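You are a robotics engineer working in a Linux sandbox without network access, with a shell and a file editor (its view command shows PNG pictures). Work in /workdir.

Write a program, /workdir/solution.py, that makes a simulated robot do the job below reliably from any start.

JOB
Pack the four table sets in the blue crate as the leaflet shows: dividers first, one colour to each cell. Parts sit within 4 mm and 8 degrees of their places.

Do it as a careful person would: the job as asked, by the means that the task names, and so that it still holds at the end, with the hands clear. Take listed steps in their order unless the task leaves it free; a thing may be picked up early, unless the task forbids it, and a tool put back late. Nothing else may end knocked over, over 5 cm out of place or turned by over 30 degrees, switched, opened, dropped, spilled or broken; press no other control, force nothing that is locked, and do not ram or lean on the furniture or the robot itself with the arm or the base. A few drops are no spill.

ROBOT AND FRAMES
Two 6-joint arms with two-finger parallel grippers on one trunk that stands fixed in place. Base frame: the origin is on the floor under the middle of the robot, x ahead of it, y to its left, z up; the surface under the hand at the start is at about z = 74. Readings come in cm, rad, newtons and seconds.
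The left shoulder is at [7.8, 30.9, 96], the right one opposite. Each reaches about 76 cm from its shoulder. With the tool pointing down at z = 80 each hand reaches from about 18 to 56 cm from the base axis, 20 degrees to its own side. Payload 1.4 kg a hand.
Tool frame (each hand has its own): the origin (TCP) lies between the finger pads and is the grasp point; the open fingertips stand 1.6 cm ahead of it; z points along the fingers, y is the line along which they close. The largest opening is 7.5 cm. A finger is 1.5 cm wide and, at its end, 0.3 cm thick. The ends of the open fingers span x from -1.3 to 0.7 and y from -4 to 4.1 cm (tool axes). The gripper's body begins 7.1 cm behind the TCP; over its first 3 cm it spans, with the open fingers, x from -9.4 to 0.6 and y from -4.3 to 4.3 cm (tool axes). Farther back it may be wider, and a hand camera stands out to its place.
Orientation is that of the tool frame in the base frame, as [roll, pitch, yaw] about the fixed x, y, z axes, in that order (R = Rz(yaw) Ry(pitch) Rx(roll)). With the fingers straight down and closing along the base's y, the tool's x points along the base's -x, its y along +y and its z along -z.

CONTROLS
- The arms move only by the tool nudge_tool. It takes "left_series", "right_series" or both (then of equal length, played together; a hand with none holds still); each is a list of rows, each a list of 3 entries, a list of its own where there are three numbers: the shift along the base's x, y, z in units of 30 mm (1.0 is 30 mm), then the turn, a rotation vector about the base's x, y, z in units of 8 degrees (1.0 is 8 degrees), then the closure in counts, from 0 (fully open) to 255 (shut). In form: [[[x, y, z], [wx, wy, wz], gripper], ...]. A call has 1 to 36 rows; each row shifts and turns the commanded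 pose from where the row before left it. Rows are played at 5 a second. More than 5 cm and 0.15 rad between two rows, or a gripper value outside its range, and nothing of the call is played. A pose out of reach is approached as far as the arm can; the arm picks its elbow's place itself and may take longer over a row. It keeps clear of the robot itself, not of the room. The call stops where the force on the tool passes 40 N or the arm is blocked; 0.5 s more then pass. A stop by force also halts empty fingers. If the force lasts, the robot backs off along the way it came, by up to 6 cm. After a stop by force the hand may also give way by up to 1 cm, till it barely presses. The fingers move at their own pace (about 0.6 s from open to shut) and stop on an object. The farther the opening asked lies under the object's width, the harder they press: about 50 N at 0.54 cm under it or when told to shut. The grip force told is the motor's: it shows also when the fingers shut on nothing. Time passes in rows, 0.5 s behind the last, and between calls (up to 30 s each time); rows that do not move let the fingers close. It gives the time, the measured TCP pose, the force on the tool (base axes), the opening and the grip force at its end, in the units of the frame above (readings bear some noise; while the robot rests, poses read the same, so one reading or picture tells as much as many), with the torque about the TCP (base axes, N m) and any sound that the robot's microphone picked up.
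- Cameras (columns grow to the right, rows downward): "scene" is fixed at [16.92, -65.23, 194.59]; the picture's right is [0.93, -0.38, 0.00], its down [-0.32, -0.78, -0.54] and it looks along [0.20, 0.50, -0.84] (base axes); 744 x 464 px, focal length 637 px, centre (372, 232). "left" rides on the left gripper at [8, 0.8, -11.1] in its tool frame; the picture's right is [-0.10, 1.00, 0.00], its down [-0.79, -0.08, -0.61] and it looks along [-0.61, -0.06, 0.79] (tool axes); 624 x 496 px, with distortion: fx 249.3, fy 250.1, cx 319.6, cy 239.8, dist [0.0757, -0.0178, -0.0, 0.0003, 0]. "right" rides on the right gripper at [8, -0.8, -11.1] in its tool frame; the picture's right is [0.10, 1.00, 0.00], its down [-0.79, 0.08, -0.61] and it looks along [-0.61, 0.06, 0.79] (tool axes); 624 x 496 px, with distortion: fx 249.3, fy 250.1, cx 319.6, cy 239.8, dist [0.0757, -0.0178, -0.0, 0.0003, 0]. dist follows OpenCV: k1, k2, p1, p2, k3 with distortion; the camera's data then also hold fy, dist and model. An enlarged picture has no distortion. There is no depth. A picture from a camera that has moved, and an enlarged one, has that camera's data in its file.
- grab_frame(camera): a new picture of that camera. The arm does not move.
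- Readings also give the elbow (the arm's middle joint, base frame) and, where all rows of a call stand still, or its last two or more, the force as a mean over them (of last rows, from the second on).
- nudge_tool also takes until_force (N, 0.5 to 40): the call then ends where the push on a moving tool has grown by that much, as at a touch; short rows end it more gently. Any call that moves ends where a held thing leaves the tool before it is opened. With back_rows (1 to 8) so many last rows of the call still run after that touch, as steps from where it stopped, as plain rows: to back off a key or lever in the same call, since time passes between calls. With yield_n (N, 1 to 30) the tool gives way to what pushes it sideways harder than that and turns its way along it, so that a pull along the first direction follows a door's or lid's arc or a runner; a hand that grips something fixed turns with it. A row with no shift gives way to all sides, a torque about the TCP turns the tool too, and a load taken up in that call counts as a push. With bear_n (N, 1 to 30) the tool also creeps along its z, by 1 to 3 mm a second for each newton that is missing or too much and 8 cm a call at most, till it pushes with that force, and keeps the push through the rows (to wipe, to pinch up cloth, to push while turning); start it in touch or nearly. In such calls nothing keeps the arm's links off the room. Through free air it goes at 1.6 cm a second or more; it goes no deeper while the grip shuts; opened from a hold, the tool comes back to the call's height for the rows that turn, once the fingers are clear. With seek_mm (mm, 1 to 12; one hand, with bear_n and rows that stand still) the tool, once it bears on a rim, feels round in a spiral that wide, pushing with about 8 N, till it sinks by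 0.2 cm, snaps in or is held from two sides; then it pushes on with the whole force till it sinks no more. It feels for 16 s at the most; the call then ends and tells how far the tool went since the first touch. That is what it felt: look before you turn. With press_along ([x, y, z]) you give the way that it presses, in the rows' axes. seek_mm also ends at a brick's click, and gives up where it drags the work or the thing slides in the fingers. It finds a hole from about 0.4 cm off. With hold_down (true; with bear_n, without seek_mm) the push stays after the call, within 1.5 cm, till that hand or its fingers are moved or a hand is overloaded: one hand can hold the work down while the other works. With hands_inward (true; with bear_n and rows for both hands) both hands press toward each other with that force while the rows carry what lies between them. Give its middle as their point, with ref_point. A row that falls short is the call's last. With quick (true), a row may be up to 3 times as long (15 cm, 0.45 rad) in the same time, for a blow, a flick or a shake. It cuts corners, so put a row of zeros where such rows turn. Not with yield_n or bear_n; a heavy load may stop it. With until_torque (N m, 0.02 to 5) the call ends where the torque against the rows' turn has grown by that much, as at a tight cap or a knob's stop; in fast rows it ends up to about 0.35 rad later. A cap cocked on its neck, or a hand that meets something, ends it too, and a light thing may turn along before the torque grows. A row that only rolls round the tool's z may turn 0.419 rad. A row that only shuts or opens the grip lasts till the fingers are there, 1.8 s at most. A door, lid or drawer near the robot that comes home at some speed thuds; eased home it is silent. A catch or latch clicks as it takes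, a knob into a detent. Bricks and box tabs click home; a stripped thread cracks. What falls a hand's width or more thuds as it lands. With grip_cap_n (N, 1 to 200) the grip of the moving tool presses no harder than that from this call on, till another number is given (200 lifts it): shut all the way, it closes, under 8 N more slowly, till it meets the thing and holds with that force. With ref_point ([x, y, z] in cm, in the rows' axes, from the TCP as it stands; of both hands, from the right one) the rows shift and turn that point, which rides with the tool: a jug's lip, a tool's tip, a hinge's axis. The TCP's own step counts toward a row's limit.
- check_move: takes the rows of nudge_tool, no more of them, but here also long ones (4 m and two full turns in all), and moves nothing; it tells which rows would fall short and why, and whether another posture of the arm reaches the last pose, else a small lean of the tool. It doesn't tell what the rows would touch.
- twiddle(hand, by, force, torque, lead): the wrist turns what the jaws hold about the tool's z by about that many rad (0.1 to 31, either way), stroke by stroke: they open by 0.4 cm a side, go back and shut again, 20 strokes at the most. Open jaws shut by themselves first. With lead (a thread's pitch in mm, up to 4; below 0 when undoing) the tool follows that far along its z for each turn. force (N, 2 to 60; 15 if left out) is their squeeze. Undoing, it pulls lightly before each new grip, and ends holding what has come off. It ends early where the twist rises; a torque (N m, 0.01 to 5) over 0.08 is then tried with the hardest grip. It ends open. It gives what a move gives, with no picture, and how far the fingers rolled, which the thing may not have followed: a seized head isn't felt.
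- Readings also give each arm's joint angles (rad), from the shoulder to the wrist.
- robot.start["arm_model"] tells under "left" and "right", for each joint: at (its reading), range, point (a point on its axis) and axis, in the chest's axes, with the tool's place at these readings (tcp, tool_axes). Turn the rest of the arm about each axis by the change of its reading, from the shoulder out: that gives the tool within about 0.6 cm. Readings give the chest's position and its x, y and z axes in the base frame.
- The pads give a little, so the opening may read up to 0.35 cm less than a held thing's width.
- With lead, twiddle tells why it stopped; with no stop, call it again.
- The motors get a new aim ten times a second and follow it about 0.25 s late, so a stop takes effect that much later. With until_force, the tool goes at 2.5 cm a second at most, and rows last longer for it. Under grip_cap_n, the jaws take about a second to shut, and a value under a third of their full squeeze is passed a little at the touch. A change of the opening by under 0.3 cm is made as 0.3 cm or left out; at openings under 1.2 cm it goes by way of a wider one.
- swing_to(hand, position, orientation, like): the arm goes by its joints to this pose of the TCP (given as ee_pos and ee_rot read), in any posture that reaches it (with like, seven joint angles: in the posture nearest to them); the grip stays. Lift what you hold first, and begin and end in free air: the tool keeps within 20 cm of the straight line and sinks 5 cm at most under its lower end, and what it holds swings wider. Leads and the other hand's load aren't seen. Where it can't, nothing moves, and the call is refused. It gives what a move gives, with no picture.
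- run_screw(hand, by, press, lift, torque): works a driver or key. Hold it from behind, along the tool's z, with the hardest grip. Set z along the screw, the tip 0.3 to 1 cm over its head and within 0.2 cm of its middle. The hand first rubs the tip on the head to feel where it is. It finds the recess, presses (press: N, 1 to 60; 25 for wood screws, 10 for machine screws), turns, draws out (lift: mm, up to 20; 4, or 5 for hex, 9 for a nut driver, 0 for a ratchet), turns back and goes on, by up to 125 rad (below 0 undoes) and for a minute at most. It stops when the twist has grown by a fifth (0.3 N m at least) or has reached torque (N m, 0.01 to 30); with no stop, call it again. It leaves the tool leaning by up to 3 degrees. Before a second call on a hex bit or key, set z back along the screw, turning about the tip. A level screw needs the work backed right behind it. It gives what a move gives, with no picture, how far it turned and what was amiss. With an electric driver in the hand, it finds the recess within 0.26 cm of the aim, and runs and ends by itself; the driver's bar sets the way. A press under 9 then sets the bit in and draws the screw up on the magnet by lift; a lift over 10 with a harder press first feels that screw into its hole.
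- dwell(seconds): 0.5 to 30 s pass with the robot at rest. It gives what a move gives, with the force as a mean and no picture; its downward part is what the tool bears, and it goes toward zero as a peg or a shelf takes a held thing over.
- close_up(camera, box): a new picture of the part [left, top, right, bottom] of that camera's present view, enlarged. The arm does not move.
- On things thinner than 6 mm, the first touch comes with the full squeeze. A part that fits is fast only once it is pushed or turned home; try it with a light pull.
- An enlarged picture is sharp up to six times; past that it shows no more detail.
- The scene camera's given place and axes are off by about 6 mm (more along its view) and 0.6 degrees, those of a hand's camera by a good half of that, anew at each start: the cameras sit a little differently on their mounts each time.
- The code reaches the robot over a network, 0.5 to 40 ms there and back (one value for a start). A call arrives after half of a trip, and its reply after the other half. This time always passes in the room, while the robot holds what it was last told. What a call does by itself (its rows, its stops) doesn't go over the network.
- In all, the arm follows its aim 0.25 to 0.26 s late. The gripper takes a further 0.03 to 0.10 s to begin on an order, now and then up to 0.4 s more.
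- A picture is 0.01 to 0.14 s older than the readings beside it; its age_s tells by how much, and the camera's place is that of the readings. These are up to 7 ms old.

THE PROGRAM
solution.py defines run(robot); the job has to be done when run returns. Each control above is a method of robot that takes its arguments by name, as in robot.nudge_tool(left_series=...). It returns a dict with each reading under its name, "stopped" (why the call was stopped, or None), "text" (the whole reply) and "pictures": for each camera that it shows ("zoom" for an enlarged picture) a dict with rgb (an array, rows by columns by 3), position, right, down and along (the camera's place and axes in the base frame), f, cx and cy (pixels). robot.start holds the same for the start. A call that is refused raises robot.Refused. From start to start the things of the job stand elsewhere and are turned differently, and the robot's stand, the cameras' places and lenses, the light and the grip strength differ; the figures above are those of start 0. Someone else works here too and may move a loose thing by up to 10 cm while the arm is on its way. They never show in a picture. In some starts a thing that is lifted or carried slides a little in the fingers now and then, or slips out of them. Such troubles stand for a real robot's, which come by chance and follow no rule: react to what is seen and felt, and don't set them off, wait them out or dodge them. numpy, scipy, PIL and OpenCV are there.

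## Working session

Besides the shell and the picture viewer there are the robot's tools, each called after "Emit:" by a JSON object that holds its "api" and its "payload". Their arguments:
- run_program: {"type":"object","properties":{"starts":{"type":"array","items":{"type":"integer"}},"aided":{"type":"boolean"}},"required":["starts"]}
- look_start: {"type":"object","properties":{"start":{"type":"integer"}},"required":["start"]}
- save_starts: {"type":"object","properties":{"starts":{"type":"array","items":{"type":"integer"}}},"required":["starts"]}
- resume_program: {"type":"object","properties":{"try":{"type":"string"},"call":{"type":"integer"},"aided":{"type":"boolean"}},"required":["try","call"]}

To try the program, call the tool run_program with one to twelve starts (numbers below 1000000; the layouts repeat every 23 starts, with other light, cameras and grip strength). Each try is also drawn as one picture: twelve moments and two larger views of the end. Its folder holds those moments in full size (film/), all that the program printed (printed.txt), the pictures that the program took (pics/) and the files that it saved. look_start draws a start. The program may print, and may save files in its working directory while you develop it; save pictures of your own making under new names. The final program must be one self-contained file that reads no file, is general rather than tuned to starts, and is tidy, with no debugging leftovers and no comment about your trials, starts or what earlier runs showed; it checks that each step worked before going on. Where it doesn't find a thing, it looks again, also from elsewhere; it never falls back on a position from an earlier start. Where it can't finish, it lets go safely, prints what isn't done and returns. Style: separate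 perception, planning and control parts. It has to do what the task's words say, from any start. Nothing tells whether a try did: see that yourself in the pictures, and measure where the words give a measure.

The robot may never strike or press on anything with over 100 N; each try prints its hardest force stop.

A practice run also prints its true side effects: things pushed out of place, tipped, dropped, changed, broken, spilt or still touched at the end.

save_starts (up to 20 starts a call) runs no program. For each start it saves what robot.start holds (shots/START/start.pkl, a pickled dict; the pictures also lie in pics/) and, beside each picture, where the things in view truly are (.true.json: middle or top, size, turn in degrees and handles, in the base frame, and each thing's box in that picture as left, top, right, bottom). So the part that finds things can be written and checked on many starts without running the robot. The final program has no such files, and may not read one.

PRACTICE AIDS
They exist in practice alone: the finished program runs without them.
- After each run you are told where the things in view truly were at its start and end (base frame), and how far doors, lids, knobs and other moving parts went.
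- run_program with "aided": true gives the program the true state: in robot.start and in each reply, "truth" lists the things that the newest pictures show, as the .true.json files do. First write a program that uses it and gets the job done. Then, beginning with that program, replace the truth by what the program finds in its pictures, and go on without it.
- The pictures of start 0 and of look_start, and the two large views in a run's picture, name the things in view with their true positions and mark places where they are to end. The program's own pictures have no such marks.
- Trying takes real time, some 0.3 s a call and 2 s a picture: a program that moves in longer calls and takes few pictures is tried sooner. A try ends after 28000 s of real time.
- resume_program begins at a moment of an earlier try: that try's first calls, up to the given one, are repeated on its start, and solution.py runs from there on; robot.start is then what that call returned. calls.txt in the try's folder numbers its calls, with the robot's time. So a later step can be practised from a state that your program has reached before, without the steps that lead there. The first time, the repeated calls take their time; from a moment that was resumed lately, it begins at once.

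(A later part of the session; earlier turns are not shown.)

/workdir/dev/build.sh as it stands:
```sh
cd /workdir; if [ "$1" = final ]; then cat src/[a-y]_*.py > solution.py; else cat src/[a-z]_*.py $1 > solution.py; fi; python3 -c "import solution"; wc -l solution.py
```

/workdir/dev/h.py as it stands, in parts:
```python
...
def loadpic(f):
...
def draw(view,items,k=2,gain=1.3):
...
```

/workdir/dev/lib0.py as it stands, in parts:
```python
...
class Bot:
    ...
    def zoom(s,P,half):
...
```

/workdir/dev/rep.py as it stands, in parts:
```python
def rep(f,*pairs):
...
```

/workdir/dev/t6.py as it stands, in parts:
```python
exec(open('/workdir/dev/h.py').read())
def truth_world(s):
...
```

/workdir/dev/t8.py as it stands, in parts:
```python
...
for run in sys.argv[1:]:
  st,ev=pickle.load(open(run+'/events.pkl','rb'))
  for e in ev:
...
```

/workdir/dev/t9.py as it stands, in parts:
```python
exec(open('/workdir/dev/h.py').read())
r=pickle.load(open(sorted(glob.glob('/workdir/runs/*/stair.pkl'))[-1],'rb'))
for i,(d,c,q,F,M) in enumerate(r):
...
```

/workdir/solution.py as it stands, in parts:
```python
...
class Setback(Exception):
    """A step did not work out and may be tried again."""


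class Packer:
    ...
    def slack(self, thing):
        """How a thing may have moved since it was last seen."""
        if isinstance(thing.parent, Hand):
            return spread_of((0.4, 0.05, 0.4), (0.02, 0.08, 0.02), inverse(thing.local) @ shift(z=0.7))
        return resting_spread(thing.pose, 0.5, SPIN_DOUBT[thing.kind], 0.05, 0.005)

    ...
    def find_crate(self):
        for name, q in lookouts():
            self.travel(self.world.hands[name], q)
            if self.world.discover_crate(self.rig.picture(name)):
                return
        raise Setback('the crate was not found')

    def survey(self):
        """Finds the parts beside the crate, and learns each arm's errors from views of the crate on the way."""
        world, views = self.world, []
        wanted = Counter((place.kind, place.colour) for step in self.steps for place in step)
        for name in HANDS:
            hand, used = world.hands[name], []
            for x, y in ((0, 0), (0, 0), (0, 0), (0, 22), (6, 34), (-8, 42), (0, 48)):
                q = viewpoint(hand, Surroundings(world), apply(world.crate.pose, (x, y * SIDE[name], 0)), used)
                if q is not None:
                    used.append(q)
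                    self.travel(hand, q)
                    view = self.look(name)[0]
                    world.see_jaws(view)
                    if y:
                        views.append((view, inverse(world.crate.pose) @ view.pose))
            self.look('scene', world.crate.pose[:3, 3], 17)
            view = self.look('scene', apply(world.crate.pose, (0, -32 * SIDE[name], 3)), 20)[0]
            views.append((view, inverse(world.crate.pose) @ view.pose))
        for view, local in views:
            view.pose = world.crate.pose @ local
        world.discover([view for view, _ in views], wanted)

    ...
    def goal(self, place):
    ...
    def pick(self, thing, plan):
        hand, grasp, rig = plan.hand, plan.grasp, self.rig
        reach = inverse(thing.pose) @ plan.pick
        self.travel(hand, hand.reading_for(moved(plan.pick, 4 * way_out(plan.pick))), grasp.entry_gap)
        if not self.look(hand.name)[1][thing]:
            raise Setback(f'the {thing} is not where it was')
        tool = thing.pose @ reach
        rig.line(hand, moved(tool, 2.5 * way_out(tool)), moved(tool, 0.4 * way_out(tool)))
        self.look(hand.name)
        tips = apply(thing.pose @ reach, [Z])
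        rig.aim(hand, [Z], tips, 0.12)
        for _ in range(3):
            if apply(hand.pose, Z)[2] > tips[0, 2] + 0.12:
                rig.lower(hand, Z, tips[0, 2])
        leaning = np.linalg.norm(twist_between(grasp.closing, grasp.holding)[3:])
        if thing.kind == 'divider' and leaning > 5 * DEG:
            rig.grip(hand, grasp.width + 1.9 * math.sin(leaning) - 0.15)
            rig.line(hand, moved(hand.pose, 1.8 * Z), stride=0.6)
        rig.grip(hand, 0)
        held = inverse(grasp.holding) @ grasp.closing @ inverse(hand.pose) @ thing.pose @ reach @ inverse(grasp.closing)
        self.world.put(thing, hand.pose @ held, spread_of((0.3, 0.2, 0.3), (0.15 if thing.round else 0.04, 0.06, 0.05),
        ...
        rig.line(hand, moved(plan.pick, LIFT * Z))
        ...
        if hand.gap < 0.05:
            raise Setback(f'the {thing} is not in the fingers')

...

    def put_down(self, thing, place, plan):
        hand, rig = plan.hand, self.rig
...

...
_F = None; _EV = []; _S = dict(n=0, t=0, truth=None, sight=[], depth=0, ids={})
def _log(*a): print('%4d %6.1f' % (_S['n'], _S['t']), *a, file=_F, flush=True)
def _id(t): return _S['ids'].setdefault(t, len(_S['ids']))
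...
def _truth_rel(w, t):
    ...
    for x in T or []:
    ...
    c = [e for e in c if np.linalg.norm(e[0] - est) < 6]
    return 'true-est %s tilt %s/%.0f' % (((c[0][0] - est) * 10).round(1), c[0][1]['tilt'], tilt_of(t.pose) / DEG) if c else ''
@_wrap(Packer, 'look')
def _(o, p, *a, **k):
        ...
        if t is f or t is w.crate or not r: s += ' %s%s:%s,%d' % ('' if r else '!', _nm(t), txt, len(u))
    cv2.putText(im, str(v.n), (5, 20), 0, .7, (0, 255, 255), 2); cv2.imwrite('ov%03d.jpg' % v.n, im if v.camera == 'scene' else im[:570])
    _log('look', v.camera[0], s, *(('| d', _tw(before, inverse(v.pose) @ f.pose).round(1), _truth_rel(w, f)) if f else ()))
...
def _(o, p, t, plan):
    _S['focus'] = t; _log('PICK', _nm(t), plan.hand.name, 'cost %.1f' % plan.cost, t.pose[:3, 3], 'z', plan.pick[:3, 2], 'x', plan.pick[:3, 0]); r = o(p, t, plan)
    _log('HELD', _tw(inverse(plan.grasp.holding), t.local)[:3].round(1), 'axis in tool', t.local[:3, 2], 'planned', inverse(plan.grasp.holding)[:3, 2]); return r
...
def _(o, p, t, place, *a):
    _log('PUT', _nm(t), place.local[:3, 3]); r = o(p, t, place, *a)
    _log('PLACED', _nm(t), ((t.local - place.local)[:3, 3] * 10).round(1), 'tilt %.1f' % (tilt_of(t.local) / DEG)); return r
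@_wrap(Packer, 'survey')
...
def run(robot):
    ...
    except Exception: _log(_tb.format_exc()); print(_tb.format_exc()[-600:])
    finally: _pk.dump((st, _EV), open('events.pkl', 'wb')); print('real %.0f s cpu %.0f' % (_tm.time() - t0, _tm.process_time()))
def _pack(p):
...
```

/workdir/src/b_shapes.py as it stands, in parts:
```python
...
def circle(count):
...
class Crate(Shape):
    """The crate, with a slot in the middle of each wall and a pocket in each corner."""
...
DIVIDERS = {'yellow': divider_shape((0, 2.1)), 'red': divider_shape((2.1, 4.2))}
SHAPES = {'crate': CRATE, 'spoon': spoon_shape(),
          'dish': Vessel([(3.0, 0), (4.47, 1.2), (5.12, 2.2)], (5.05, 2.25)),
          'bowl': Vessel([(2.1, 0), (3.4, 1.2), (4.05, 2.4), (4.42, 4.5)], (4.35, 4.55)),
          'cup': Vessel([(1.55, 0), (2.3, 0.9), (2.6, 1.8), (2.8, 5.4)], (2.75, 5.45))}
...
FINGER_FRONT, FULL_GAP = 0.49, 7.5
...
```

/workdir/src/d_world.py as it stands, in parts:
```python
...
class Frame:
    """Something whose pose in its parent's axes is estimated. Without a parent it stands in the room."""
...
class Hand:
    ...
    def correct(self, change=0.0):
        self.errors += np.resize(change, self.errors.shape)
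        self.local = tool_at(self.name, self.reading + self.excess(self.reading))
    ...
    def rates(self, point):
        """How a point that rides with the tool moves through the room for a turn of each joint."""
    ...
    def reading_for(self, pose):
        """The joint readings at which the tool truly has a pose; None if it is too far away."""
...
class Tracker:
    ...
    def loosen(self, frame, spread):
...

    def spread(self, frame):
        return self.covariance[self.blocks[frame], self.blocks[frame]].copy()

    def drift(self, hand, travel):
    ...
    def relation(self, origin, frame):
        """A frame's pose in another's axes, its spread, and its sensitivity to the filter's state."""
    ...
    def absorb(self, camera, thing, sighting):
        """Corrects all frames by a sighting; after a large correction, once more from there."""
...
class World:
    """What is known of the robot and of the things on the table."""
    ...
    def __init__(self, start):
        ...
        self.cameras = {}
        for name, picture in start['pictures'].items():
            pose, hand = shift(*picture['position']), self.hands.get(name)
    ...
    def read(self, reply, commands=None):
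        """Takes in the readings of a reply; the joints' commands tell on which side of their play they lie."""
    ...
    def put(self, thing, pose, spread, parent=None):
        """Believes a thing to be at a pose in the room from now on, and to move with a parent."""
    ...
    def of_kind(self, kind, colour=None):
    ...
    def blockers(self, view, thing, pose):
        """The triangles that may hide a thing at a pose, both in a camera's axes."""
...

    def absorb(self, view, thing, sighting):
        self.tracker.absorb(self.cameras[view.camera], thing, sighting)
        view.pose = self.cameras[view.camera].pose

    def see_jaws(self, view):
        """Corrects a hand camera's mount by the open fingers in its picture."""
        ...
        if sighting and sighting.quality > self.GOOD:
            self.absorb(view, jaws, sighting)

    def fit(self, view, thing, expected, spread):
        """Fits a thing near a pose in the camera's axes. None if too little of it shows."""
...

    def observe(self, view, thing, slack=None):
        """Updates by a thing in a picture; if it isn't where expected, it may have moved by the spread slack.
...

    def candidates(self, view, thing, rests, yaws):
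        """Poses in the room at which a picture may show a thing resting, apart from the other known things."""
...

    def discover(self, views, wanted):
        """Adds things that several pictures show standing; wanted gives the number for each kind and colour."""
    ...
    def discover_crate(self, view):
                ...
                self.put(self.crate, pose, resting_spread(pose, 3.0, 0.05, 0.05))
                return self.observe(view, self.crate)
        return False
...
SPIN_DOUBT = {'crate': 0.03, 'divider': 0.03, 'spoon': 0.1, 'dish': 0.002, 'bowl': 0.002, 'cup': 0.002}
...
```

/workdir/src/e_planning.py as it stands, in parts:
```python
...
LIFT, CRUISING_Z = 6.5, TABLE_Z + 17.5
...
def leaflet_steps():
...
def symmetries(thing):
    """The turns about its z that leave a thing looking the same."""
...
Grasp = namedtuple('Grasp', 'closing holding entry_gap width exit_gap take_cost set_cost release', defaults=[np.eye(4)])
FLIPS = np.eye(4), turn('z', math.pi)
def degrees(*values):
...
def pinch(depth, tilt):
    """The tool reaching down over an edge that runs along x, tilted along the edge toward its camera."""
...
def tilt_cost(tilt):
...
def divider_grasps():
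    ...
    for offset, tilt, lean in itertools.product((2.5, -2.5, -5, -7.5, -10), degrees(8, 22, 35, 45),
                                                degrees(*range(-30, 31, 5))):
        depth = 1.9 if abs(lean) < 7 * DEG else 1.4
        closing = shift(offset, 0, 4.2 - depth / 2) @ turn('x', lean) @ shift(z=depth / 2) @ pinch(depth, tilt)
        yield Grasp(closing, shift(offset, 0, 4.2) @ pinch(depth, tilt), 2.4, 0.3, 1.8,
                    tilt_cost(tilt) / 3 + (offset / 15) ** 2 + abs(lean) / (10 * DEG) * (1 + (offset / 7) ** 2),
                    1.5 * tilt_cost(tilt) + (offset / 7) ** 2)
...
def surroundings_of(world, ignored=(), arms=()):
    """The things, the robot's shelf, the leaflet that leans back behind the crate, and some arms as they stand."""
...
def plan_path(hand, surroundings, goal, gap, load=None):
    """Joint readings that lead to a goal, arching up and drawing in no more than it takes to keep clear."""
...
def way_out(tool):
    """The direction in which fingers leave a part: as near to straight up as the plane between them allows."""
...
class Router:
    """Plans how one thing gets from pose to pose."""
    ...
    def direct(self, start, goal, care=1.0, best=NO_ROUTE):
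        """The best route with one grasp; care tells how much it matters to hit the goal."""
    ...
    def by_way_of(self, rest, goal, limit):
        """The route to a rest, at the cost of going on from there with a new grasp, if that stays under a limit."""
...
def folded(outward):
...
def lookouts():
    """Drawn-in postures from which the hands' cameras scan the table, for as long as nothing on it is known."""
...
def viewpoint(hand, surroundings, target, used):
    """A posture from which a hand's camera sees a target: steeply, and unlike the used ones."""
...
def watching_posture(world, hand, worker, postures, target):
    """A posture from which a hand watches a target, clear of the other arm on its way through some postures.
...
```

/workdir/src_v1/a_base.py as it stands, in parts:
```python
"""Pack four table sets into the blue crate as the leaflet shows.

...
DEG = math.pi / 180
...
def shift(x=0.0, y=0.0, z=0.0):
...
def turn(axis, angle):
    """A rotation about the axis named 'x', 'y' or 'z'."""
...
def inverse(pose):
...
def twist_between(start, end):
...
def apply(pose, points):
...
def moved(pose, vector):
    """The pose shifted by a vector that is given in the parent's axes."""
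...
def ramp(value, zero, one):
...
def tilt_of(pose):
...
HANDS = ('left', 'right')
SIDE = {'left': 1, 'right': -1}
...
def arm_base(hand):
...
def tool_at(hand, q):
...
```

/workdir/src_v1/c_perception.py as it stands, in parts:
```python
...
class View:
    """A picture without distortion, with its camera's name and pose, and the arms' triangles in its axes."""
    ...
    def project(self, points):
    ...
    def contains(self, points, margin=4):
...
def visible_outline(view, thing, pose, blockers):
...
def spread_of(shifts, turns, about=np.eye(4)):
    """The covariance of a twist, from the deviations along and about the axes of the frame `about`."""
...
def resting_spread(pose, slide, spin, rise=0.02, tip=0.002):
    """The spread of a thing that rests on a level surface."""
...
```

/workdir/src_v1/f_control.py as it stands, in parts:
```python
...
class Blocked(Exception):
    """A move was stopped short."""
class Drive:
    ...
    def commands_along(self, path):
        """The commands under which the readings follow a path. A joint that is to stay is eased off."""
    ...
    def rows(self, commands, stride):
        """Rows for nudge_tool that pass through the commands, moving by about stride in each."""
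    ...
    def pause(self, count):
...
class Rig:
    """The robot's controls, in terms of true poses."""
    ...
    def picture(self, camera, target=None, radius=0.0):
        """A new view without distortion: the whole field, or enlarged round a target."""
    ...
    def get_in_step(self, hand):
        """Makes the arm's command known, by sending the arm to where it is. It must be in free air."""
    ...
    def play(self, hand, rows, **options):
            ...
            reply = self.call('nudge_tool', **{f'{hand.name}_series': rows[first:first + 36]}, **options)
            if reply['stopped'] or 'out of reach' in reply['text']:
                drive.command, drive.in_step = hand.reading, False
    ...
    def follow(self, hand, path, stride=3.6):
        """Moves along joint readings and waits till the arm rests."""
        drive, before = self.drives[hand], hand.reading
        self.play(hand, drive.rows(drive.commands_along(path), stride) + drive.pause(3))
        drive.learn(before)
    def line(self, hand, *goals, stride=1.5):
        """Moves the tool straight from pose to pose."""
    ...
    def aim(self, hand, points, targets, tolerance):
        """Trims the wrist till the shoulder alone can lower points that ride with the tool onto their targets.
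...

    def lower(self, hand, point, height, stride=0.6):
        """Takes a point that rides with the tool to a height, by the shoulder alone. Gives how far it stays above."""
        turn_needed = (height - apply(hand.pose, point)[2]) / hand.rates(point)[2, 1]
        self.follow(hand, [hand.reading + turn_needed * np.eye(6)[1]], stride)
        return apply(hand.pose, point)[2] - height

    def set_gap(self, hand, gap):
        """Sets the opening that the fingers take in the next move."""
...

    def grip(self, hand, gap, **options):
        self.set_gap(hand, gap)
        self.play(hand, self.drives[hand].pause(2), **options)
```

```bash
cd /workdir && cat > /tmp/e.py <<'E'
exec(open('/workdir/dev/rep.py').read())
s=open('/workdir/src/d_world.py').read()
a=s.index('    def observe(self, view, thing, slack=None):'); b=s.index('    def candidates(')
s=s[:a]+'''    def take_in(self, view, thing):
        """Corrects all estimates by a thing in a picture, if it shows there about where it is expected."""
        view.pose = self.cameras[view.camera].pose
        sighting = self.fit(view, thing, *self.tracker.relation(self.cameras[view.camera], thing)[:2])
        if sighting and sighting.quality > self.GOOD and sighting.surprise < self.SURPRISE:
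            self.tracker.absorb(self.cameras[view.camera], thing, sighting)
            view.pose = self.cameras[view.camera].pose
        return sighting

    def agreement(self, views, thing):
        """How many points of a thing's outline lie on edges, and how many should show, as it is now believed to be."""
        matched = shown = 0
        for view in views:
            view.pose = self.cameras[view.camera].pose
            sighting = self.fit(view, thing, inverse(view.pose) @ thing.pose, 3 * Tracker.MODEL_ERROR)
            if sighting:
                matched += sighting.count * sighting.quality * ramp(sighting.surprise, 40, 10)
                shown += sighting.count
        return matched, shown

    def observe(self, views, thing, slack):
        """Updates by a thing in pictures of one moment. It may have moved by the spread slack, if that fits better.

        True if it was found, False if not, None if no picture shows its place."""
        before, best = self.tracker.save(), (-math.inf,)
        for share, first in itertools.product((0.01, 1), range(len(views))):
            self.tracker.restore(before)
            self.tracker.loosen(thing, share * slack)
            for view in views[first:] + views[:first]:
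                self.take_in(view, thing)
            matched, shown = self.agreement(views, thing)
            score = matched - 0.4 * shown - share * (0.05 * shown + 5)
            if score > best[0]:
                best = score, self.tracker.save(), matched > self.GOOD * shown if shown else None
            if matched >= 0.85 * shown:
                break
        self.tracker.restore(best[1])
        return best[2]

'''+s[b:]
open('/workdir/src/d_world.py','w').write(s)
rep('d_world.py','''        self.errors += np.resize(change, self.errors.shape)''','''        self.errors = self.errors + np.resize(change, self.errors.shape)''',
'''    def spread(self, frame):
        return self.covariance[self.blocks[frame], self.blocks[frame]].copy()
''','''    def leave_behind(self, frame):
        """A frame that stays where another one is now, and takes over all that is known of that place."""
        place = Frame(frame.local, frame.parent)
        self.blocks[place] = self.blocks.pop(frame)
        return place

    def save(self):
        return self.covariance.copy(), [(frame, dict(vars(frame))) for frame in self.blocks]

    def restore(self, saved):
        self.covariance = saved[0].copy()
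        for frame, state in saved[1]:
            vars(frame).update(state)
''',
'''    def absorb(self, view, thing, sighting):
        self.tracker.absorb(self.cameras[view.camera], thing, sighting)
        view.pose = self.cameras[view.camera].pose

''','',
'''            self.absorb(view, jaws, sighting)''','''            self.tracker.absorb(self.cameras[view.camera], jaws, sighting)
            view.pose = self.cameras[view.camera].pose''',
'''                return self.observe(view, self.crate)''','''                return self.observe([view], self.crate, np.zeros((6, 6)))''')
rep('e_planning.py','''degrees(*range(-30, 31, 5))):
        depth = 1.9 if abs(lean) < 7 * DEG else 1.4
        closing = shift(offset, 0, 4.2 - depth / 2) @ turn('x', lean) @ shift(z=depth / 2) @ pinch(depth, tilt)
        yield Grasp(closing, shift(offset, 0, 4.2) @ pinch(depth, tilt), 2.4, 0.3, 1.8,
                    tilt_cost(tilt) / 3 + (offset / 15) ** 2 + abs(lean) / (10 * DEG) * (1 + (offset / 7) ** 2),''',
'''degrees(*range(-45, 46, 5))):
        depth = 1.9 if abs(lean) < 7 * DEG else 1.5
        closing = (shift(offset, 0, 4.2 - depth) @ turn('x', lean) @ shift(0, depth * math.sin(lean) / 2, depth)
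                   @ pinch(depth, tilt))
        yield Grasp(closing, shift(offset, 0, 4.2) @ pinch(depth, tilt), 2.2 + abs(lean), 0.3, 1.8,
                    tilt_cost(tilt) / 3 + (offset / 15) ** 2 + abs(lean) / (20 * DEG) * (1 + (offset / 7) ** 2),''')
rep('f_control.py','''        drive, before = self.drives[hand], hand.reading
        self.play(''','''        self.get_in_step(hand)
        drive, before = self.drives[hand], hand.reading
        self.play(''',
'''    def lower(self, hand, point, height, stride=0.6):
        """Takes a point that rides with the tool to a height, by the shoulder alone. Gives how far it stays above."""
        turn_needed = (height - apply(hand.pose, point)[2]) / hand.rates(point)[2, 1]
        self.follow(hand, [hand.reading + turn_needed * np.eye(6)[1]], stride)
        return apply(hand.pose, point)[2] - height
''','''    def lower(self, hand, point, height, tolerance):
        """Takes a point that rides with the tool down to a height, by the shoulder alone, in two pushes at most."""
        for _ in range(2):
            above = apply(hand.pose, point)[2] - height
            if above > tolerance:
                self.follow(hand, [hand.reading - above / hand.rates(point)[2, 1] * np.eye(6)[1]], 0.6)
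''',
'''        self.set_gap(hand, gap)
        self.play(hand, self.drives[hand].pause(2), **options)''','''        """Eases the arm off whatever it presses on, and then moves the fingers."""
        self.get_in_step(hand)
        drive = self.drives[hand]
        easing = drive.rows(drive.commands_along([hand.reading]), 3.0)
        self.set_gap(hand, gap)
        self.play(hand, easing + drive.pause(2), grip_cap_n=force)''','def grip(self, hand, gap, **options):','def grip(self, hand, gap, force=200):')
E
python3 /tmp/e.py
cat > src/g_task.py <<'E'


# ======================================================================================================
# TASK
# ======================================================================================================

class Setback(Exception):
    """A step did not work out and may be tried again."""


class Packer:
    def __init__(self, robot):
        self.world = World(robot.start)
        self.rig = Rig(robot, self.world)
        self.steps = leaflet_steps()
        self.vacated = []

    # --- moving ---------------------------------------------------------------------------------------

    def other(self, hand):
        return next(other for other in self.world.hands.values() if other is not hand)

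    def load_of(self, hand):
        return next((thing for thing in self.world.things if thing.parent is hand), None)

    def travel(self, hand, q, gap=None):
        """Takes an arm through free air to joint readings."""
        if q is None:
            raise Blocked('out of reach')
        if gap is not None:
            self.rig.set_gap(hand, gap)
        load = self.load_of(hand)
        surroundings = surroundings_of(self.world, [load], [self.other(hand)])
        self.rig.follow(hand, plan_path(hand, surroundings, q, max(gap or 0, hand.gap), load))

    def make_room(self, worker, postures, target):
        """Has the other arm stand clear of a worker's way, with its camera on a target."""
        watcher = self.other(worker)
        q = watching_posture(self.world, watcher, worker, postures, target)
        if q is not watcher.reading:
            self.travel(watcher, q, FULL_GAP)

    # --- looking --------------------------------------------------------------------------------------

    def slack(self, thing):
        """How a thing may have moved since it was last seen."""
        if isinstance(thing.parent, Hand):
            return spread_of((0.4, 0.05, 0.4), (0.02, 0.08, 0.02), inverse(thing.local) @ shift(z=0.7))
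        return resting_spread(thing.pose, 0.5, SPIN_DOUBT[thing.kind], 0.05, 0.005)

    def look(self, cameras, subject=None, target=None, radius=17.0):
        """Takes pictures and updates all that they show. Gives them, and whether the subject was found."""
        world = self.world
        if target is None and subject is not None:
            target = apply(subject.pose, subject.shape.middle)
        views = [self.rig.picture(camera, target, radius) for camera in cameras]
        world.observe(views, world.crate, self.slack(world.crate))
        for thing, view in itertools.product(world.things, views):
            if thing not in (subject, world.crate):
                world.take_in(view, thing)
        return views, subject and world.observe(views, subject, self.slack(subject))

    def look_closely(self, thing):
        return self.look(('scene',) + HANDS, thing)[1]

    def find_crate(self):
        for name, q in lookouts():
            hand = self.world.hands[name]
            if np.linalg.norm(self.other(hand).reading - folded(20)) > 0.1:
                self.travel(self.other(hand), folded(20))
            self.travel(hand, q)
            if self.world.discover_crate(self.rig.picture(name)):
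                return
        raise Setback('the crate was not found')

    def survey(self):
        """Finds the parts beside the crate, and learns each arm's errors from views of the crate on the way."""
        world, views = self.world, []
        wanted = Counter((place.kind, place.colour) for step in self.steps for place in step)
        for name in HANDS:
            hand, used = world.hands[name], []
            self.travel(self.other(hand), folded(60))
            for x, y in ((0, 0), (0, 0), (0, 0), (0, 22), (6, 34), (-8, 42), (0, 48)):
                q = viewpoint(hand, surroundings_of(world), apply(world.crate.pose, (x, y * SIDE[name], 0)), used)
                if q is not None:
                    used.append(q)
                    self.travel(hand, q)
                    view, = self.look([name])[0]
                    world.see_jaws(view)
                    if y:
                        views.append((view, inverse(world.crate.pose) @ view.pose))
            self.look(['scene'], target=world.crate.pose[:3, 3])
            view, = self.look(['scene'], target=apply(world.crate.pose, (0, -32 * SIDE[name], 3)), radius=20)[0]
            views.append((view, inverse(world.crate.pose) @ view.pose))
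        for view, local in views:
            view.pose = world.crate.pose @ local
        world.discover([view for view, _ in views], wanted)

    # --- taking a part --------------------------------------------------------------------------------

    def pick(self, thing, hold):
        hand, grasp, rig = hold.hand, hold.grasp, self.rig
        reach = inverse(thing.pose) @ hold.tool
        self.travel(hand, hand.reading_for(moved(hold.tool, 4 * way_out(hold.tool))), grasp.entry_gap)
        if not self.look([hand.name], thing)[1]:
            raise Setback(f'the {thing} is not where it was')
        tool = thing.pose @ reach
        rig.line(hand, moved(tool, 2.5 * way_out(tool)), moved(tool, 0.4 * way_out(tool)))
        self.look([hand.name] + ['scene'] * (not thing.round), thing)
        tips = apply(thing.pose @ reach, [Z])
        rig.aim(hand, [Z], tips, 0.12)
        rig.lower(hand, Z, tips[0, 2], 0.12)
        if thing.kind == 'divider' and abs(hold.tool[2, 1]) > 0.1:
            rig.grip(hand, 0, force=10)
            self.attach(thing, hold, reach)
            rig.line(hand, moved(hand.pose, 2.0 * Z), stride=0.5)
            rig.grip(hand, 0)
        else:
            rig.grip(hand, 0)
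            self.attach(thing, hold, reach)
        rig.line(hand, moved(tool, LIFT * Z))
        if hand.gap < 0.05:
            raise Setback(f'the {thing} is not in the fingers')

    def attach(self, thing, hold, reach):
        """Believes a thing to be held from now on, squared by the fingers; reach is where the tool was to be on it."""
        hand, grasp = hold.hand, hold.grasp
        held = inverse(grasp.holding) @ grasp.closing @ inverse(hand.pose) @ thing.pose @ reach @ inverse(grasp.closing)
        if thing.parent is None and thing.kind in ('dish', 'bowl'):
            self.vacated.append(self.world.tracker.leave_behind(thing))
        self.world.put(thing, hand.pose @ held, spread_of((0.3, 0.2, 0.3), (0.15 if thing.round else 0.04, 0.06, 0.05),
                                                          inverse(held) @ shift(z=0.7)), hand)

    # --- setting a part down --------------------------------------------------------------------------

    @staticmethod
    def tool_for(thing, pose, height=0.0):
        """The tool's pose that holds a thing at some height above a pose."""
        return moved(pose @ inverse(thing.local), height * Z)

    def dip(self, thing, pose, points, depth):
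        """Aims points of a held thing at where they are in a pose, and lowers the first to some depth below that."""
        targets, held = apply(pose, points), apply(thing.local, points)
        self.rig.aim(thing.parent, held, targets, 0.09 if thing.round else 0.06)
        self.rig.lower(thing.parent, held[0], targets[0, 2] - depth, 0.15 + depth / 4)

    def insert_divider(self, thing, seat):
        """Dips the near end into its slot, sets it against the wall, and lets the far end down into its own slot."""
        hand, rig, rim = thing.parent, self.rig, Crate.HEIGHT - Crate.FLOOR
        sign = np.sign(seat.pose[:3, 0] @ (arm_base(hand.name) - seat.pose[:3, 3]))
        near, far = 12.7 * sign * X, -12.7 * sign * X

        def height_of(end):
            return apply(inverse(seat.pose) @ thing.pose, end)[2]

        for aside in (0, 0, 0.2, -0.2):
            rig.line(hand, self.tool_for(thing, seat.pose @ shift(-0.2 * sign) @ turn('y', 4.5 * DEG * sign), rim + 1.7))
            self.look_closely(thing)
            self.dip(thing, seat.pose @ shift(-0.2 * sign, aside, rim), [near, far], 1.0)
            self.look_closely(thing)
            if height_of(near) > rim - 0.4:
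                continue
            self.dip(thing, seat.pose @ shift(0.25 * sign, aside, rim), [far, near], 1.0)
            self.look_closely(thing)
            if height_of(far) < rim - 0.4:
                rig.line(hand, self.tool_for(thing, seat.pose, -0.2), stride=0.7)
                return
        raise Setback(f'the {thing} does not go into its slots')

    def insert_spoon(self, thing, seat):
        hand, rig, rim = thing.parent, self.rig, Crate.POCKET_TOP - Crate.FLOOR
        for x, y in ((0, 0), (0, 0), (0.25, 0), (-0.25, 0), (0, 0.25), (0, -0.25)):
            rig.line(hand, self.tool_for(thing, seat.pose, rim + 0.7))
            self.look_closely(thing)
            self.dip(thing, seat.pose @ shift(x, y, rim), [0 * Z], 1.0)
            if (inverse(seat.pose) @ thing.pose)[2, 3] < rim - 0.5:
                rig.line(hand, self.tool_for(thing, seat.pose, 1.8), self.tool_for(thing, seat.pose, -0.1), stride=0.7)
                return
        raise Setback(f'the {thing} does not go into its pocket')

    def set_vessel(self, thing, seat):
        hand = thing.parent
        self.rig.line(hand, self.tool_for(thing, seat.pose, 5.5), self.tool_for(thing, seat.pose, 0.8))
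        self.look(HANDS, thing)
        self.dip(thing, seat.pose, [0 * Z], 0.15)

    def put_down(self, thing, goal, hold):
        hand, grasp, rig = hold.hand, hold.grasp, self.rig
        seat = min((Frame(spin @ grasp.release, goal) for spin in symmetries(thing)),
                   key=lambda seat: np.linalg.norm(twist_between(self.tool_for(thing, seat.pose), hold.tool)[3:]))
        self.travel(hand, hand.reading_for(self.tool_for(thing, seat.pose, LIFT)))
        self.look([hand.name] if thing.round else HANDS, thing)
        {'divider': self.insert_divider, 'spoon': self.insert_spoon}.get(thing.kind, self.set_vessel)(thing, seat)
        rig.grip(hand, grasp.exit_gap)
        pose = seat.pose @ inverse(grasp.release)
        self.world.put(thing, pose, resting_spread(pose, 0.25, SPIN_DOUBT[thing.kind], 0.05, 0.01), goal.parent)
        rig.line(hand, moved(hand.pose, 5 * way_out(hand.pose)))
        self.look(HANDS, thing)

    # --- the leaflet's steps --------------------------------------------------------------------------

    def rests_for(self, thing):
        """The free places where a thing can stand while it gets a new grasp."""
        if thing.kind == 'spoon':
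            rests = [Frame(place.local @ flip, self.world.crate) for place in self.steps[-1] for flip in FLIPS]
        else:
            rests = self.vacated if thing.round else []
        return [rest for rest in rests if all(np.linalg.norm((rest.pose - other.pose)[:2, 3]) > (10 if thing.round else 2)
                                              for other in self.world.things)]

    def deliver(self, thing, goal):
        router = Router(self.world, thing)
        route, stop = router.direct(thing.pose, goal.pose), goal
        for rest in self.rests_for(thing) if route.cost > 4 else ():
            detour = router.by_way_of(rest.pose, goal.pose, min(route.cost, 50))
            if detour.cost < route.cost:
                route, stop = detour, rest
        if route.take is None:
            raise Setback(f'the {thing} is out of reach')
        hand = route.take.hand
        self.make_room(hand, [hand.reading_for(hold.tool) for hold in route[1:]], stop.pose[:3, 3] + 4 * Z)
        self.pick(thing, route.take)
        self.put_down(thing, stop, route.put)
        if stop is not goal:
            self.deliver(thing, goal)

    def do_step(self, places):
        crate = self.world.crate
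        for colour in dict.fromkeys(place.colour for place in places):
            own = [place for place in places if place.colour == colour]
            things = self.world.of_kind(own[0].kind, colour)
            costs = {(thing, i): min(12, Router(self.world, thing).direct(thing.pose, crate.pose @ place.local).cost)
                     for thing in things for i, place in enumerate(own)}
            order = min(itertools.permutations(things), key=lambda o: sum(costs[t, i] for i, t in enumerate(o)))
            for thing, place in zip(order, own):
                self.deliver(thing, Frame(place.local, crate))

    def pack(self):
        for name in HANDS:
            self.world.see_jaws(self.rig.picture(name))
        self.find_crate()
        self.survey()
        for places in self.steps:
            self.do_step(places)


def run(robot):
    Packer(robot).pack()
E
cat > src/z_dev.py <<'E'


# ---- development hooks ----
import pickle as _pk, time as _tm, traceback as _tb
np.set_printoptions(precision=2, suppress=True, linewidth=200)
_F = None; _EV = []; _S = dict(n=0, t=0, truth={}, ids={}, agree={})
def _log(*a): print('%4d %6.1f' % (_S['n'], _S['t']), *a, file=_F, flush=True)
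def _id(t): return _S['ids'].setdefault(t, len(_S['ids']))
def _nm(t): return '%s%s%d' % (t.colour[0], t.kind[:3], _id(t))
def _tw(a, b): return twist_between(a, b) * [10, 10, 10, 57.3, 57.3, 57.3]
class _Proxy:
    def __init__(s, r): s._r = r; s.start = r.start; s.Refused = r.Refused
    def __getattr__(s, name):
        def f(**k):
            r = getattr(s._r, name)(**k); _S['n'] += 1; _S['t'] = r.get('time', _S['t'])
            if not r.get('pictures'): _S['truth'] = {}
            elif r.get('truth'):
                T = r['truth']; T = T.get('things') if isinstance(T, dict) else T
                _S['truth'].update({(x['name'], tuple(x['centre'])): x for x in T if 'centre' in x})
            W = ('sound', 'heard', 'thud', 'click', 'out of reach', 'stop')
            if r.get('stopped') or any(w in r['text'] for w in W[:-1]): _log('TEXT', r['stopped'], [l for l in r['text'].split('\n') if any(w in l for w in W)])
            return r
        return f
def _wrap(cls, name):
    def deco(f):
        orig = getattr(cls, name); setattr(cls, name, lambda *a, **k: f(orig, *a, **k))
    return deco
@_wrap(World, 'read')
def _(o, w, reply, commands=None): o(w, reply, commands); _S['reply'] = reply
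@_wrap(World, 'view')
def _(o, w, camera, picture):
    v = o(w, camera, picture); v.n = _S['n']; _S['k'] = v.k = _S.get('k', -1) + 1; return v
def _dump(name, w, views, extra=None):
    _pk.dump((w, [(v.k, v.n, v.camera, v.pose, v.robot) for v in views], extra), open(name, 'wb'))
@_wrap(World, 'observe')
def _(o, w, views, t, *a):
    if t is w.crate: _dump('w%03d.pkl' % _S['n'], w, views, (_S.get('focus'), list(_S['truth'].values())))
    return o(w, views, t, *a)
@_wrap(World, 'discover')
def _(o, w, views, *a): _dump('d%03d.pkl' % _S['n'], w, views, a); return o(w, views, *a)
def _truth_rel(w, t):
    T = list(_S['truth'].values())
    for x in T:
        if x['name'] == 'blue crate': _S['crate'] = shift(*x['centre'][:2], 74) @ turn('z', (x['yaw'] + 90) * DEG)
    if 'crate' not in _S: return ''
    est = apply(inverse(w.crate.pose) @ t.pose, t.shape.middle)
    c = [(apply(inverse(_S['crate']), x['centre']), x) for x in T if x['name'].startswith(t.colour) and x['name'].endswith(t.kind)]
    c = [e for e in c if np.linalg.norm(e[0] - est) < 6]
    return 'true-est %s tilt %s/%.0f' % (((c[0][0] - est) * 10).round(1), c[0][1]['tilt'], tilt_of(t.pose) / DEG) if c else ''
@_wrap(Packer, 'look')
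def _(o, p, cams, f=None, *a, **k):
    w = p.world; before = f and f.local; c0 = w.crate.pose
    views, res = o(p, cams, f, *a, **k); s = ''
    for v in views:
        s += ' ' + v.camera[0] + ':' + ','.join('%d/%d' % w.agreement([v], t) for t in (w.crate, f) if t)
        im = cv2.resize(np.clip(v.rgb[:, :, ::-1] * 1.3, 0, 255).astype(np.uint8), None, fx=1.5, fy=1.5, interpolation=cv2.INTER_CUBIC)
        for t in w.things:
            pose = inverse(v.pose) @ t.pose
            if not v.contains(apply(pose, t.shape.cloud[::10])).any(): continue
            u = (v.project(apply(pose, visible_outline(v, t, pose, w.blockers(v, t, pose)).points)) + .5) * 1.5 - .5
            for q in u: cv2.circle(im, (int(q[0] * 16), int(q[1] * 16)), 10, (255, 0, 255), -1, cv2.LINE_AA, 4)
        cv2.putText(im, str(v.n), (5, 20), 0, .7, (0, 255, 255), 2); cv2.imwrite('ov%03d.jpg' % v.n, im)
    ends = ''
    if f and f.kind == 'divider' and f.parent: ends = (apply(inverse(w.crate.pose) @ f.pose, [12.7 * X, -12.7 * X]) - (0, 0, 4.6)).ravel().round(2)
    _log('look', res, s, *(('| d', _tw(before, f.local).round(1), _truth_rel(w, f), ends) if f else ()))
    return views, res
@_wrap(Rig, 'follow')
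def _(o, rig, h, path, *a, **k):
    q0 = h.reading.copy(); o(rig, h, path, *a, **k); _EV.append(('follow', _S['n'], h.name, q0, path[-1], rig.drives[h].command, h.reading.copy(), rig.drives[h].heading.copy()))
    a, b, c = (tool_at(h.name, q) for q in (q0, path[-1], h.reading))
    _log('  move', h.name[0], (b - a)[:3, 3], 'miss', ((c - b)[:3, 3] * 10).round(1), 'dq', ((h.reading - path[-1]) * 1000).round().astype(int), 'F', np.round(_S['reply'][h.name + '_force']).astype(int), h.gap)
@_wrap(Rig, 'grip')
def _(o, rig, h, gap, **k): o(rig, h, gap, **k); _log('  grip', round(gap, 2), k, '->', h.gap, h.grip_force)
@_wrap(Packer, 'pick')
def _(o, p, t, hold):
    _S['focus'] = t; _log('PICK', _nm(t), hold.hand.name, 'cost %.1f' % hold.cost, t.pose[:3, 3], 'off %.1f tilt %.0f lean %.0f elbow %.2f' % (hold.grasp.holding[0, 3], 180 - tilt_of(hold.grasp.holding) / DEG, math.asin(hold.tool[2, 1]) / DEG, hold.hand.reading_for(hold.tool)[2])); return o(p, t, hold)
@_wrap(Packer, 'put_down')
def _(o, p, t, goal, hold):
    _log('PUT', _nm(t), goal.local[:3, 3], 'cost %.1f elbow %.2f' % (hold.cost, hold.hand.reading_for(hold.tool)[2])); r = o(p, t, goal, hold)
    _log('PLACED', _nm(t), ((t.pose - goal.pose)[:3, 3] * 10).round(1), 'tilt %.1f' % (tilt_of(t.local) / DEG), _truth_rel(p.world, t)); return r
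@_wrap(Packer, 'survey')
def _(o, p):
    o(p); _log('SURVEY', len(p.world.things), *['%s %s' % (_nm(t), t.pose[:2, 3].round(1)) for t in p.world.things])
_run = run
def run(robot):
    global _F; _F = open('log.txt', 'w'); t0 = _tm.time()
    import sys, types
    if __name__ not in sys.modules or vars(sys.modules[__name__]) is not globals():
        m = sys.modules[__name__] = types.ModuleType(__name__); vars(m).update(globals())
    try: _run(_Proxy(robot))
    except Exception: _log(_tb.format_exc()); print(_tb.format_exc()[-400:])
    finally: _pk.dump((None, _EV), open('events.pkl', 'wb')); print('real %.0f s cpu %.0f' % (_tm.time() - t0, _tm.process_time()))
E
cat dev/x1.py; df -h /workdir | tail -1
```

```text
_ls=leaflet_steps
def leaflet_steps(): return _ls()
@_wrap(Packer,'do_step')
def _(o,p,places):
    if places[0].kind=='divider': o(p,places)
/dev/vda        252G  2.1G   80G   3% /
```

```bash
cd /workdir && sh dev/build.sh dev/x1.py && cat > dev/lg.sh <<'E'
awk -v a=$2 -v b=$3 '$1>=a&&$1<=b' /workdir/runs/$1/log.txt | sed -E 's/ +/ /g; s/\[ /[/g; s/ \]/]/g; s/\.([] ])/\1/g' | cut -d' ' -f2,4- | cut -c1-${4:-190}
E
cat > dev/rp.py <<'E'
exec(open('/workdir/dev/h.py').read())
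class _U(pickle.Unpickler):
    def find_class(s,m,n):
        return globals()[n] if n in globals() and not m.startswith(('numpy','scipy','coll')) else super().find_class(m,n)
def load(run,name):
    run='/workdir/runs/'+run
    w,vs,extra=_U(open(f'{run}/{name}.pkl','rb')).load()
    for t in w.things: t.shape=SHAPES.get(t.kind) or DIVIDERS[t.colour]
    files=sorted(glob.glob(run+'/pics/*zoom.png'),key=lambda f:int(f.split('/')[-1].split('_')[0])); V=[]
    for k,n,cam,pose,robot in vs:
        v=View(cam,loadpic(files[k]),pose,robot); v.n=n; V.append(v)
    return w,V,extra
def overlay(w,view,k=1,gain=1.3,extra=[]):
    it=[]
    for t,P,c in [(t,t.pose,(255,0,255)) for t in w.things]+[(t,P,(0,255,255)) for t,P in extra]:
        pose=inverse(view.pose)@P
        o=visible_outline(view,t,pose,w.blockers(view,t,pose)); it.append((apply(pose,o.points),c,''))
    im=draw(view,it,k,gain); cv2.putText(im,str(getattr(view,'n','')),(5,20),0,.7,(0,255,255),2); return im
E
cat dev/tile.py
```

```text
1924 solution.py
import sys,cv2,numpy as np
out=sys.argv[1]; nc=int(sys.argv[2]); sc=float(sys.argv[3])
ims=[cv2.imread(f) for f in sys.argv[4:]]
H=max(i.shape[0] for i in ims);W=max(i.shape[1] for i in ims)
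o=[]
for f,i in zip(sys.argv[4:],ims):
    c=np.zeros((H,W,3),np.uint8);c[:i.shape[0],:i.shape[1]]=i
    if sc!=1:c=cv2.resize(c,None,fx=sc,fy=sc,interpolation=cv2.INTER_AREA if sc<1 else cv2.INTER_CUBIC)
    cv2.putText(c,f.split('/')[-1][:-4],(3,14),0,0.45,(0,255,255),1)
    o.append(c)
while len(o)%nc:o.append(np.zeros_like(o[0]))
cv2.imwrite(out,np.vstack([np.hstack(o[i:i+nc]) for i in range(0,len(o),nc)]))
```

Emit:
{"api": "run_program", "payload": {"starts": [1,3], "aided": true}}

```text
start 1: the program ran to its end; ended at 224 s after 152 calls; force stops 0; side effects: none; picture: runs/015_start1/film.png
truly, at the start (base frame, cm): blue crate middle [44.5, 27.0, 76.3], turned -90.0 degrees; yellow divider middle [56.5, -4.0, 76.5], turned -90.0 degrees; red divider middle [59.8, -4.0, 76.5], turned -90.0 degrees; white side dish middle [34.7, 64.2, 75.6], turned -90.0 degrees; white soup bowl middle [34.5, 5.5, 76.7], turned -90.0 degrees; white tasting cup middle [57.5, 68.5, 77.2], turned -90.0 degrees; white soup spoon middle [33.0, -16.8, 80.7], turned -90.0 degrees; green side dish middle [34.7, 50.7, 75.6], turned -90.0 degrees; green soup bowl middle [34.5, -6.3, 76.7], turned -90.0 degrees; green tasting cup middle [57.5, 60.7, 77.2], turned -90.0 degrees; green soup spoon middle [38.6, -16.8, 80.7], turned -90.0 degrees; white side dish middle [47.2, 64.2, 75.6], turned -90.0 degrees; white soup bowl middle [46.7, -6.3, 76.7], turned -90.0 degrees; white tasting cup middle [57.5, 45.1, 77.2], turned -90.0 degrees; white soup spoon middle [44.2, -16.8, 80.7], turned -90.0 degrees; green side dish middle [47.2, 50.7, 75.6], turned -90.0 degrees
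truly, at the end (base frame, cm): blue crate middle [44.5, 27.2, 76.3], turned -90.0 degrees; yellow divider middle [44.4, 27.2, 76.5], turned -90.0 degrees; red divider middle [44.4, 27.2, 76.5], turned 0.0 degrees; white side dish middle [34.7, 64.2, 75.6], turned -90.0 degrees; white soup bowl middle [32.4, 5.8, 76.7], turned -86.0 degrees; white tasting cup middle [57.5, 68.5, 77.2], turned -90.0 degrees; white soup spoon middle [32.5, -16.5, 80.7], turned -87.0 degrees; green side dish middle [34.7, 50.7, 75.6], turned -90.0 degrees; green soup bowl middle [33.2, -5.9, 76.7], turned -87.0 degrees; green tasting cup middle [57.5, 60.7, 77.2], turned -90.0 degrees; green soup spoon middle [38.1, -16.1, 80.7], turned -87.0 degrees; white side dish middle [47.2, 64.2, 75.6], turned -90.0 degrees; white soup bowl middle [45.1, -5.1, 76.7], turned -85.0 degrees; white tasting cup middle [57.5, 45.1, 77.2], turned -90.0 degrees; white soup spoon middle [43.7, -15.8, 80.7], turned -87.0 degrees; green side dish middle [47.2, 50.7, 75.6], turned -90.0 degrees
real 351 s cpu 19

start 3: the program ran to its end; ended at 243 s after 159 calls; force stops 0; side effects: none; picture: runs/015_start3/film.png
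truly, at the start (base frame, cm): blue crate middle [39.5, 7.0, 76.3], turned -90.0 degrees; yellow divider middle [51.5, -24.0, 76.5], turned -90.0 degrees; red divider middle [54.8, -24.0, 76.5], turned -90.0 degrees; white side dish middle [29.7, 44.2, 75.6], turned -90.0 degrees; white soup bowl middle [29.5, -14.5, 76.7], turned -90.0 degrees; white tasting cup middle [52.5, 48.5, 77.2], turned -90.0 degrees; white soup spoon middle [28.0, -36.8, 80.7], turned -90.0 degrees; green side dish middle [29.7, 30.7, 75.6], turned -90.0 degrees; green soup bowl middle [29.5, -26.3, 76.7], turned -90.0 degrees; green tasting cup middle [52.5, 40.7, 77.2], turned -90.0 degrees; green soup spoon middle [33.6, -36.8, 80.7], turned -90.0 degrees; white side dish middle [42.2, 44.2, 75.6], turned -90.0 degrees; white soup bowl middle [41.7, -26.3, 76.7], turned -90.0 degrees; white tasting cup middle [52.5, 25.1, 77.2], turned -90.0 degrees; white soup spoon middle [39.2, -36.8, 80.7], turned -90.0 degrees; green side dish middle [42.2, 30.7, 75.6], turned -90.0 degrees
truly, at the end (base frame, cm): blue crate middle [39.5, 7.0, 76.3], turned -90.0 degrees; yellow divider middle [39.5, 7.0, 76.5], turned -90.0 degrees; red divider middle [39.4, 7.0, 78.6], turned -180.0 degrees; white side dish middle [29.7, 44.2, 75.6], turned -90.0 degrees; white soup bowl middle [29.5, -14.5, 76.7], turned -90.0 degrees; white tasting cup middle [52.5, 48.5, 77.2], turned -90.0 degrees; white soup spoon middle [28.0, -36.8, 80.7], turned -90.0 degrees; green side dish middle [29.7, 30.7, 75.6], turned -90.0 degrees; green soup bowl middle [29.5, -26.3, 76.7], turned -90.0 degrees; green tasting cup middle [52.5, 40.7, 77.2], turned -90.0 degrees; green soup spoon middle [33.6, -36.8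, 80.7], turned -90.0 degrees; white side dish middle [42.2, 44.2, 75.6], turned -90.0 degrees; white soup bowl middle [41.7, -26.3, 76.7], turned -90.0 degrees; white tasting cup middle [52.5, 25.1, 77.2], turned -90.0 degrees; white soup spoon middle [39.2, -36.8, 80.7], turned -90.0 degrees; green side dish middle [42.2, 30.7, 75.6], turned -90.0 degrees
real 365 s cpu 19
```

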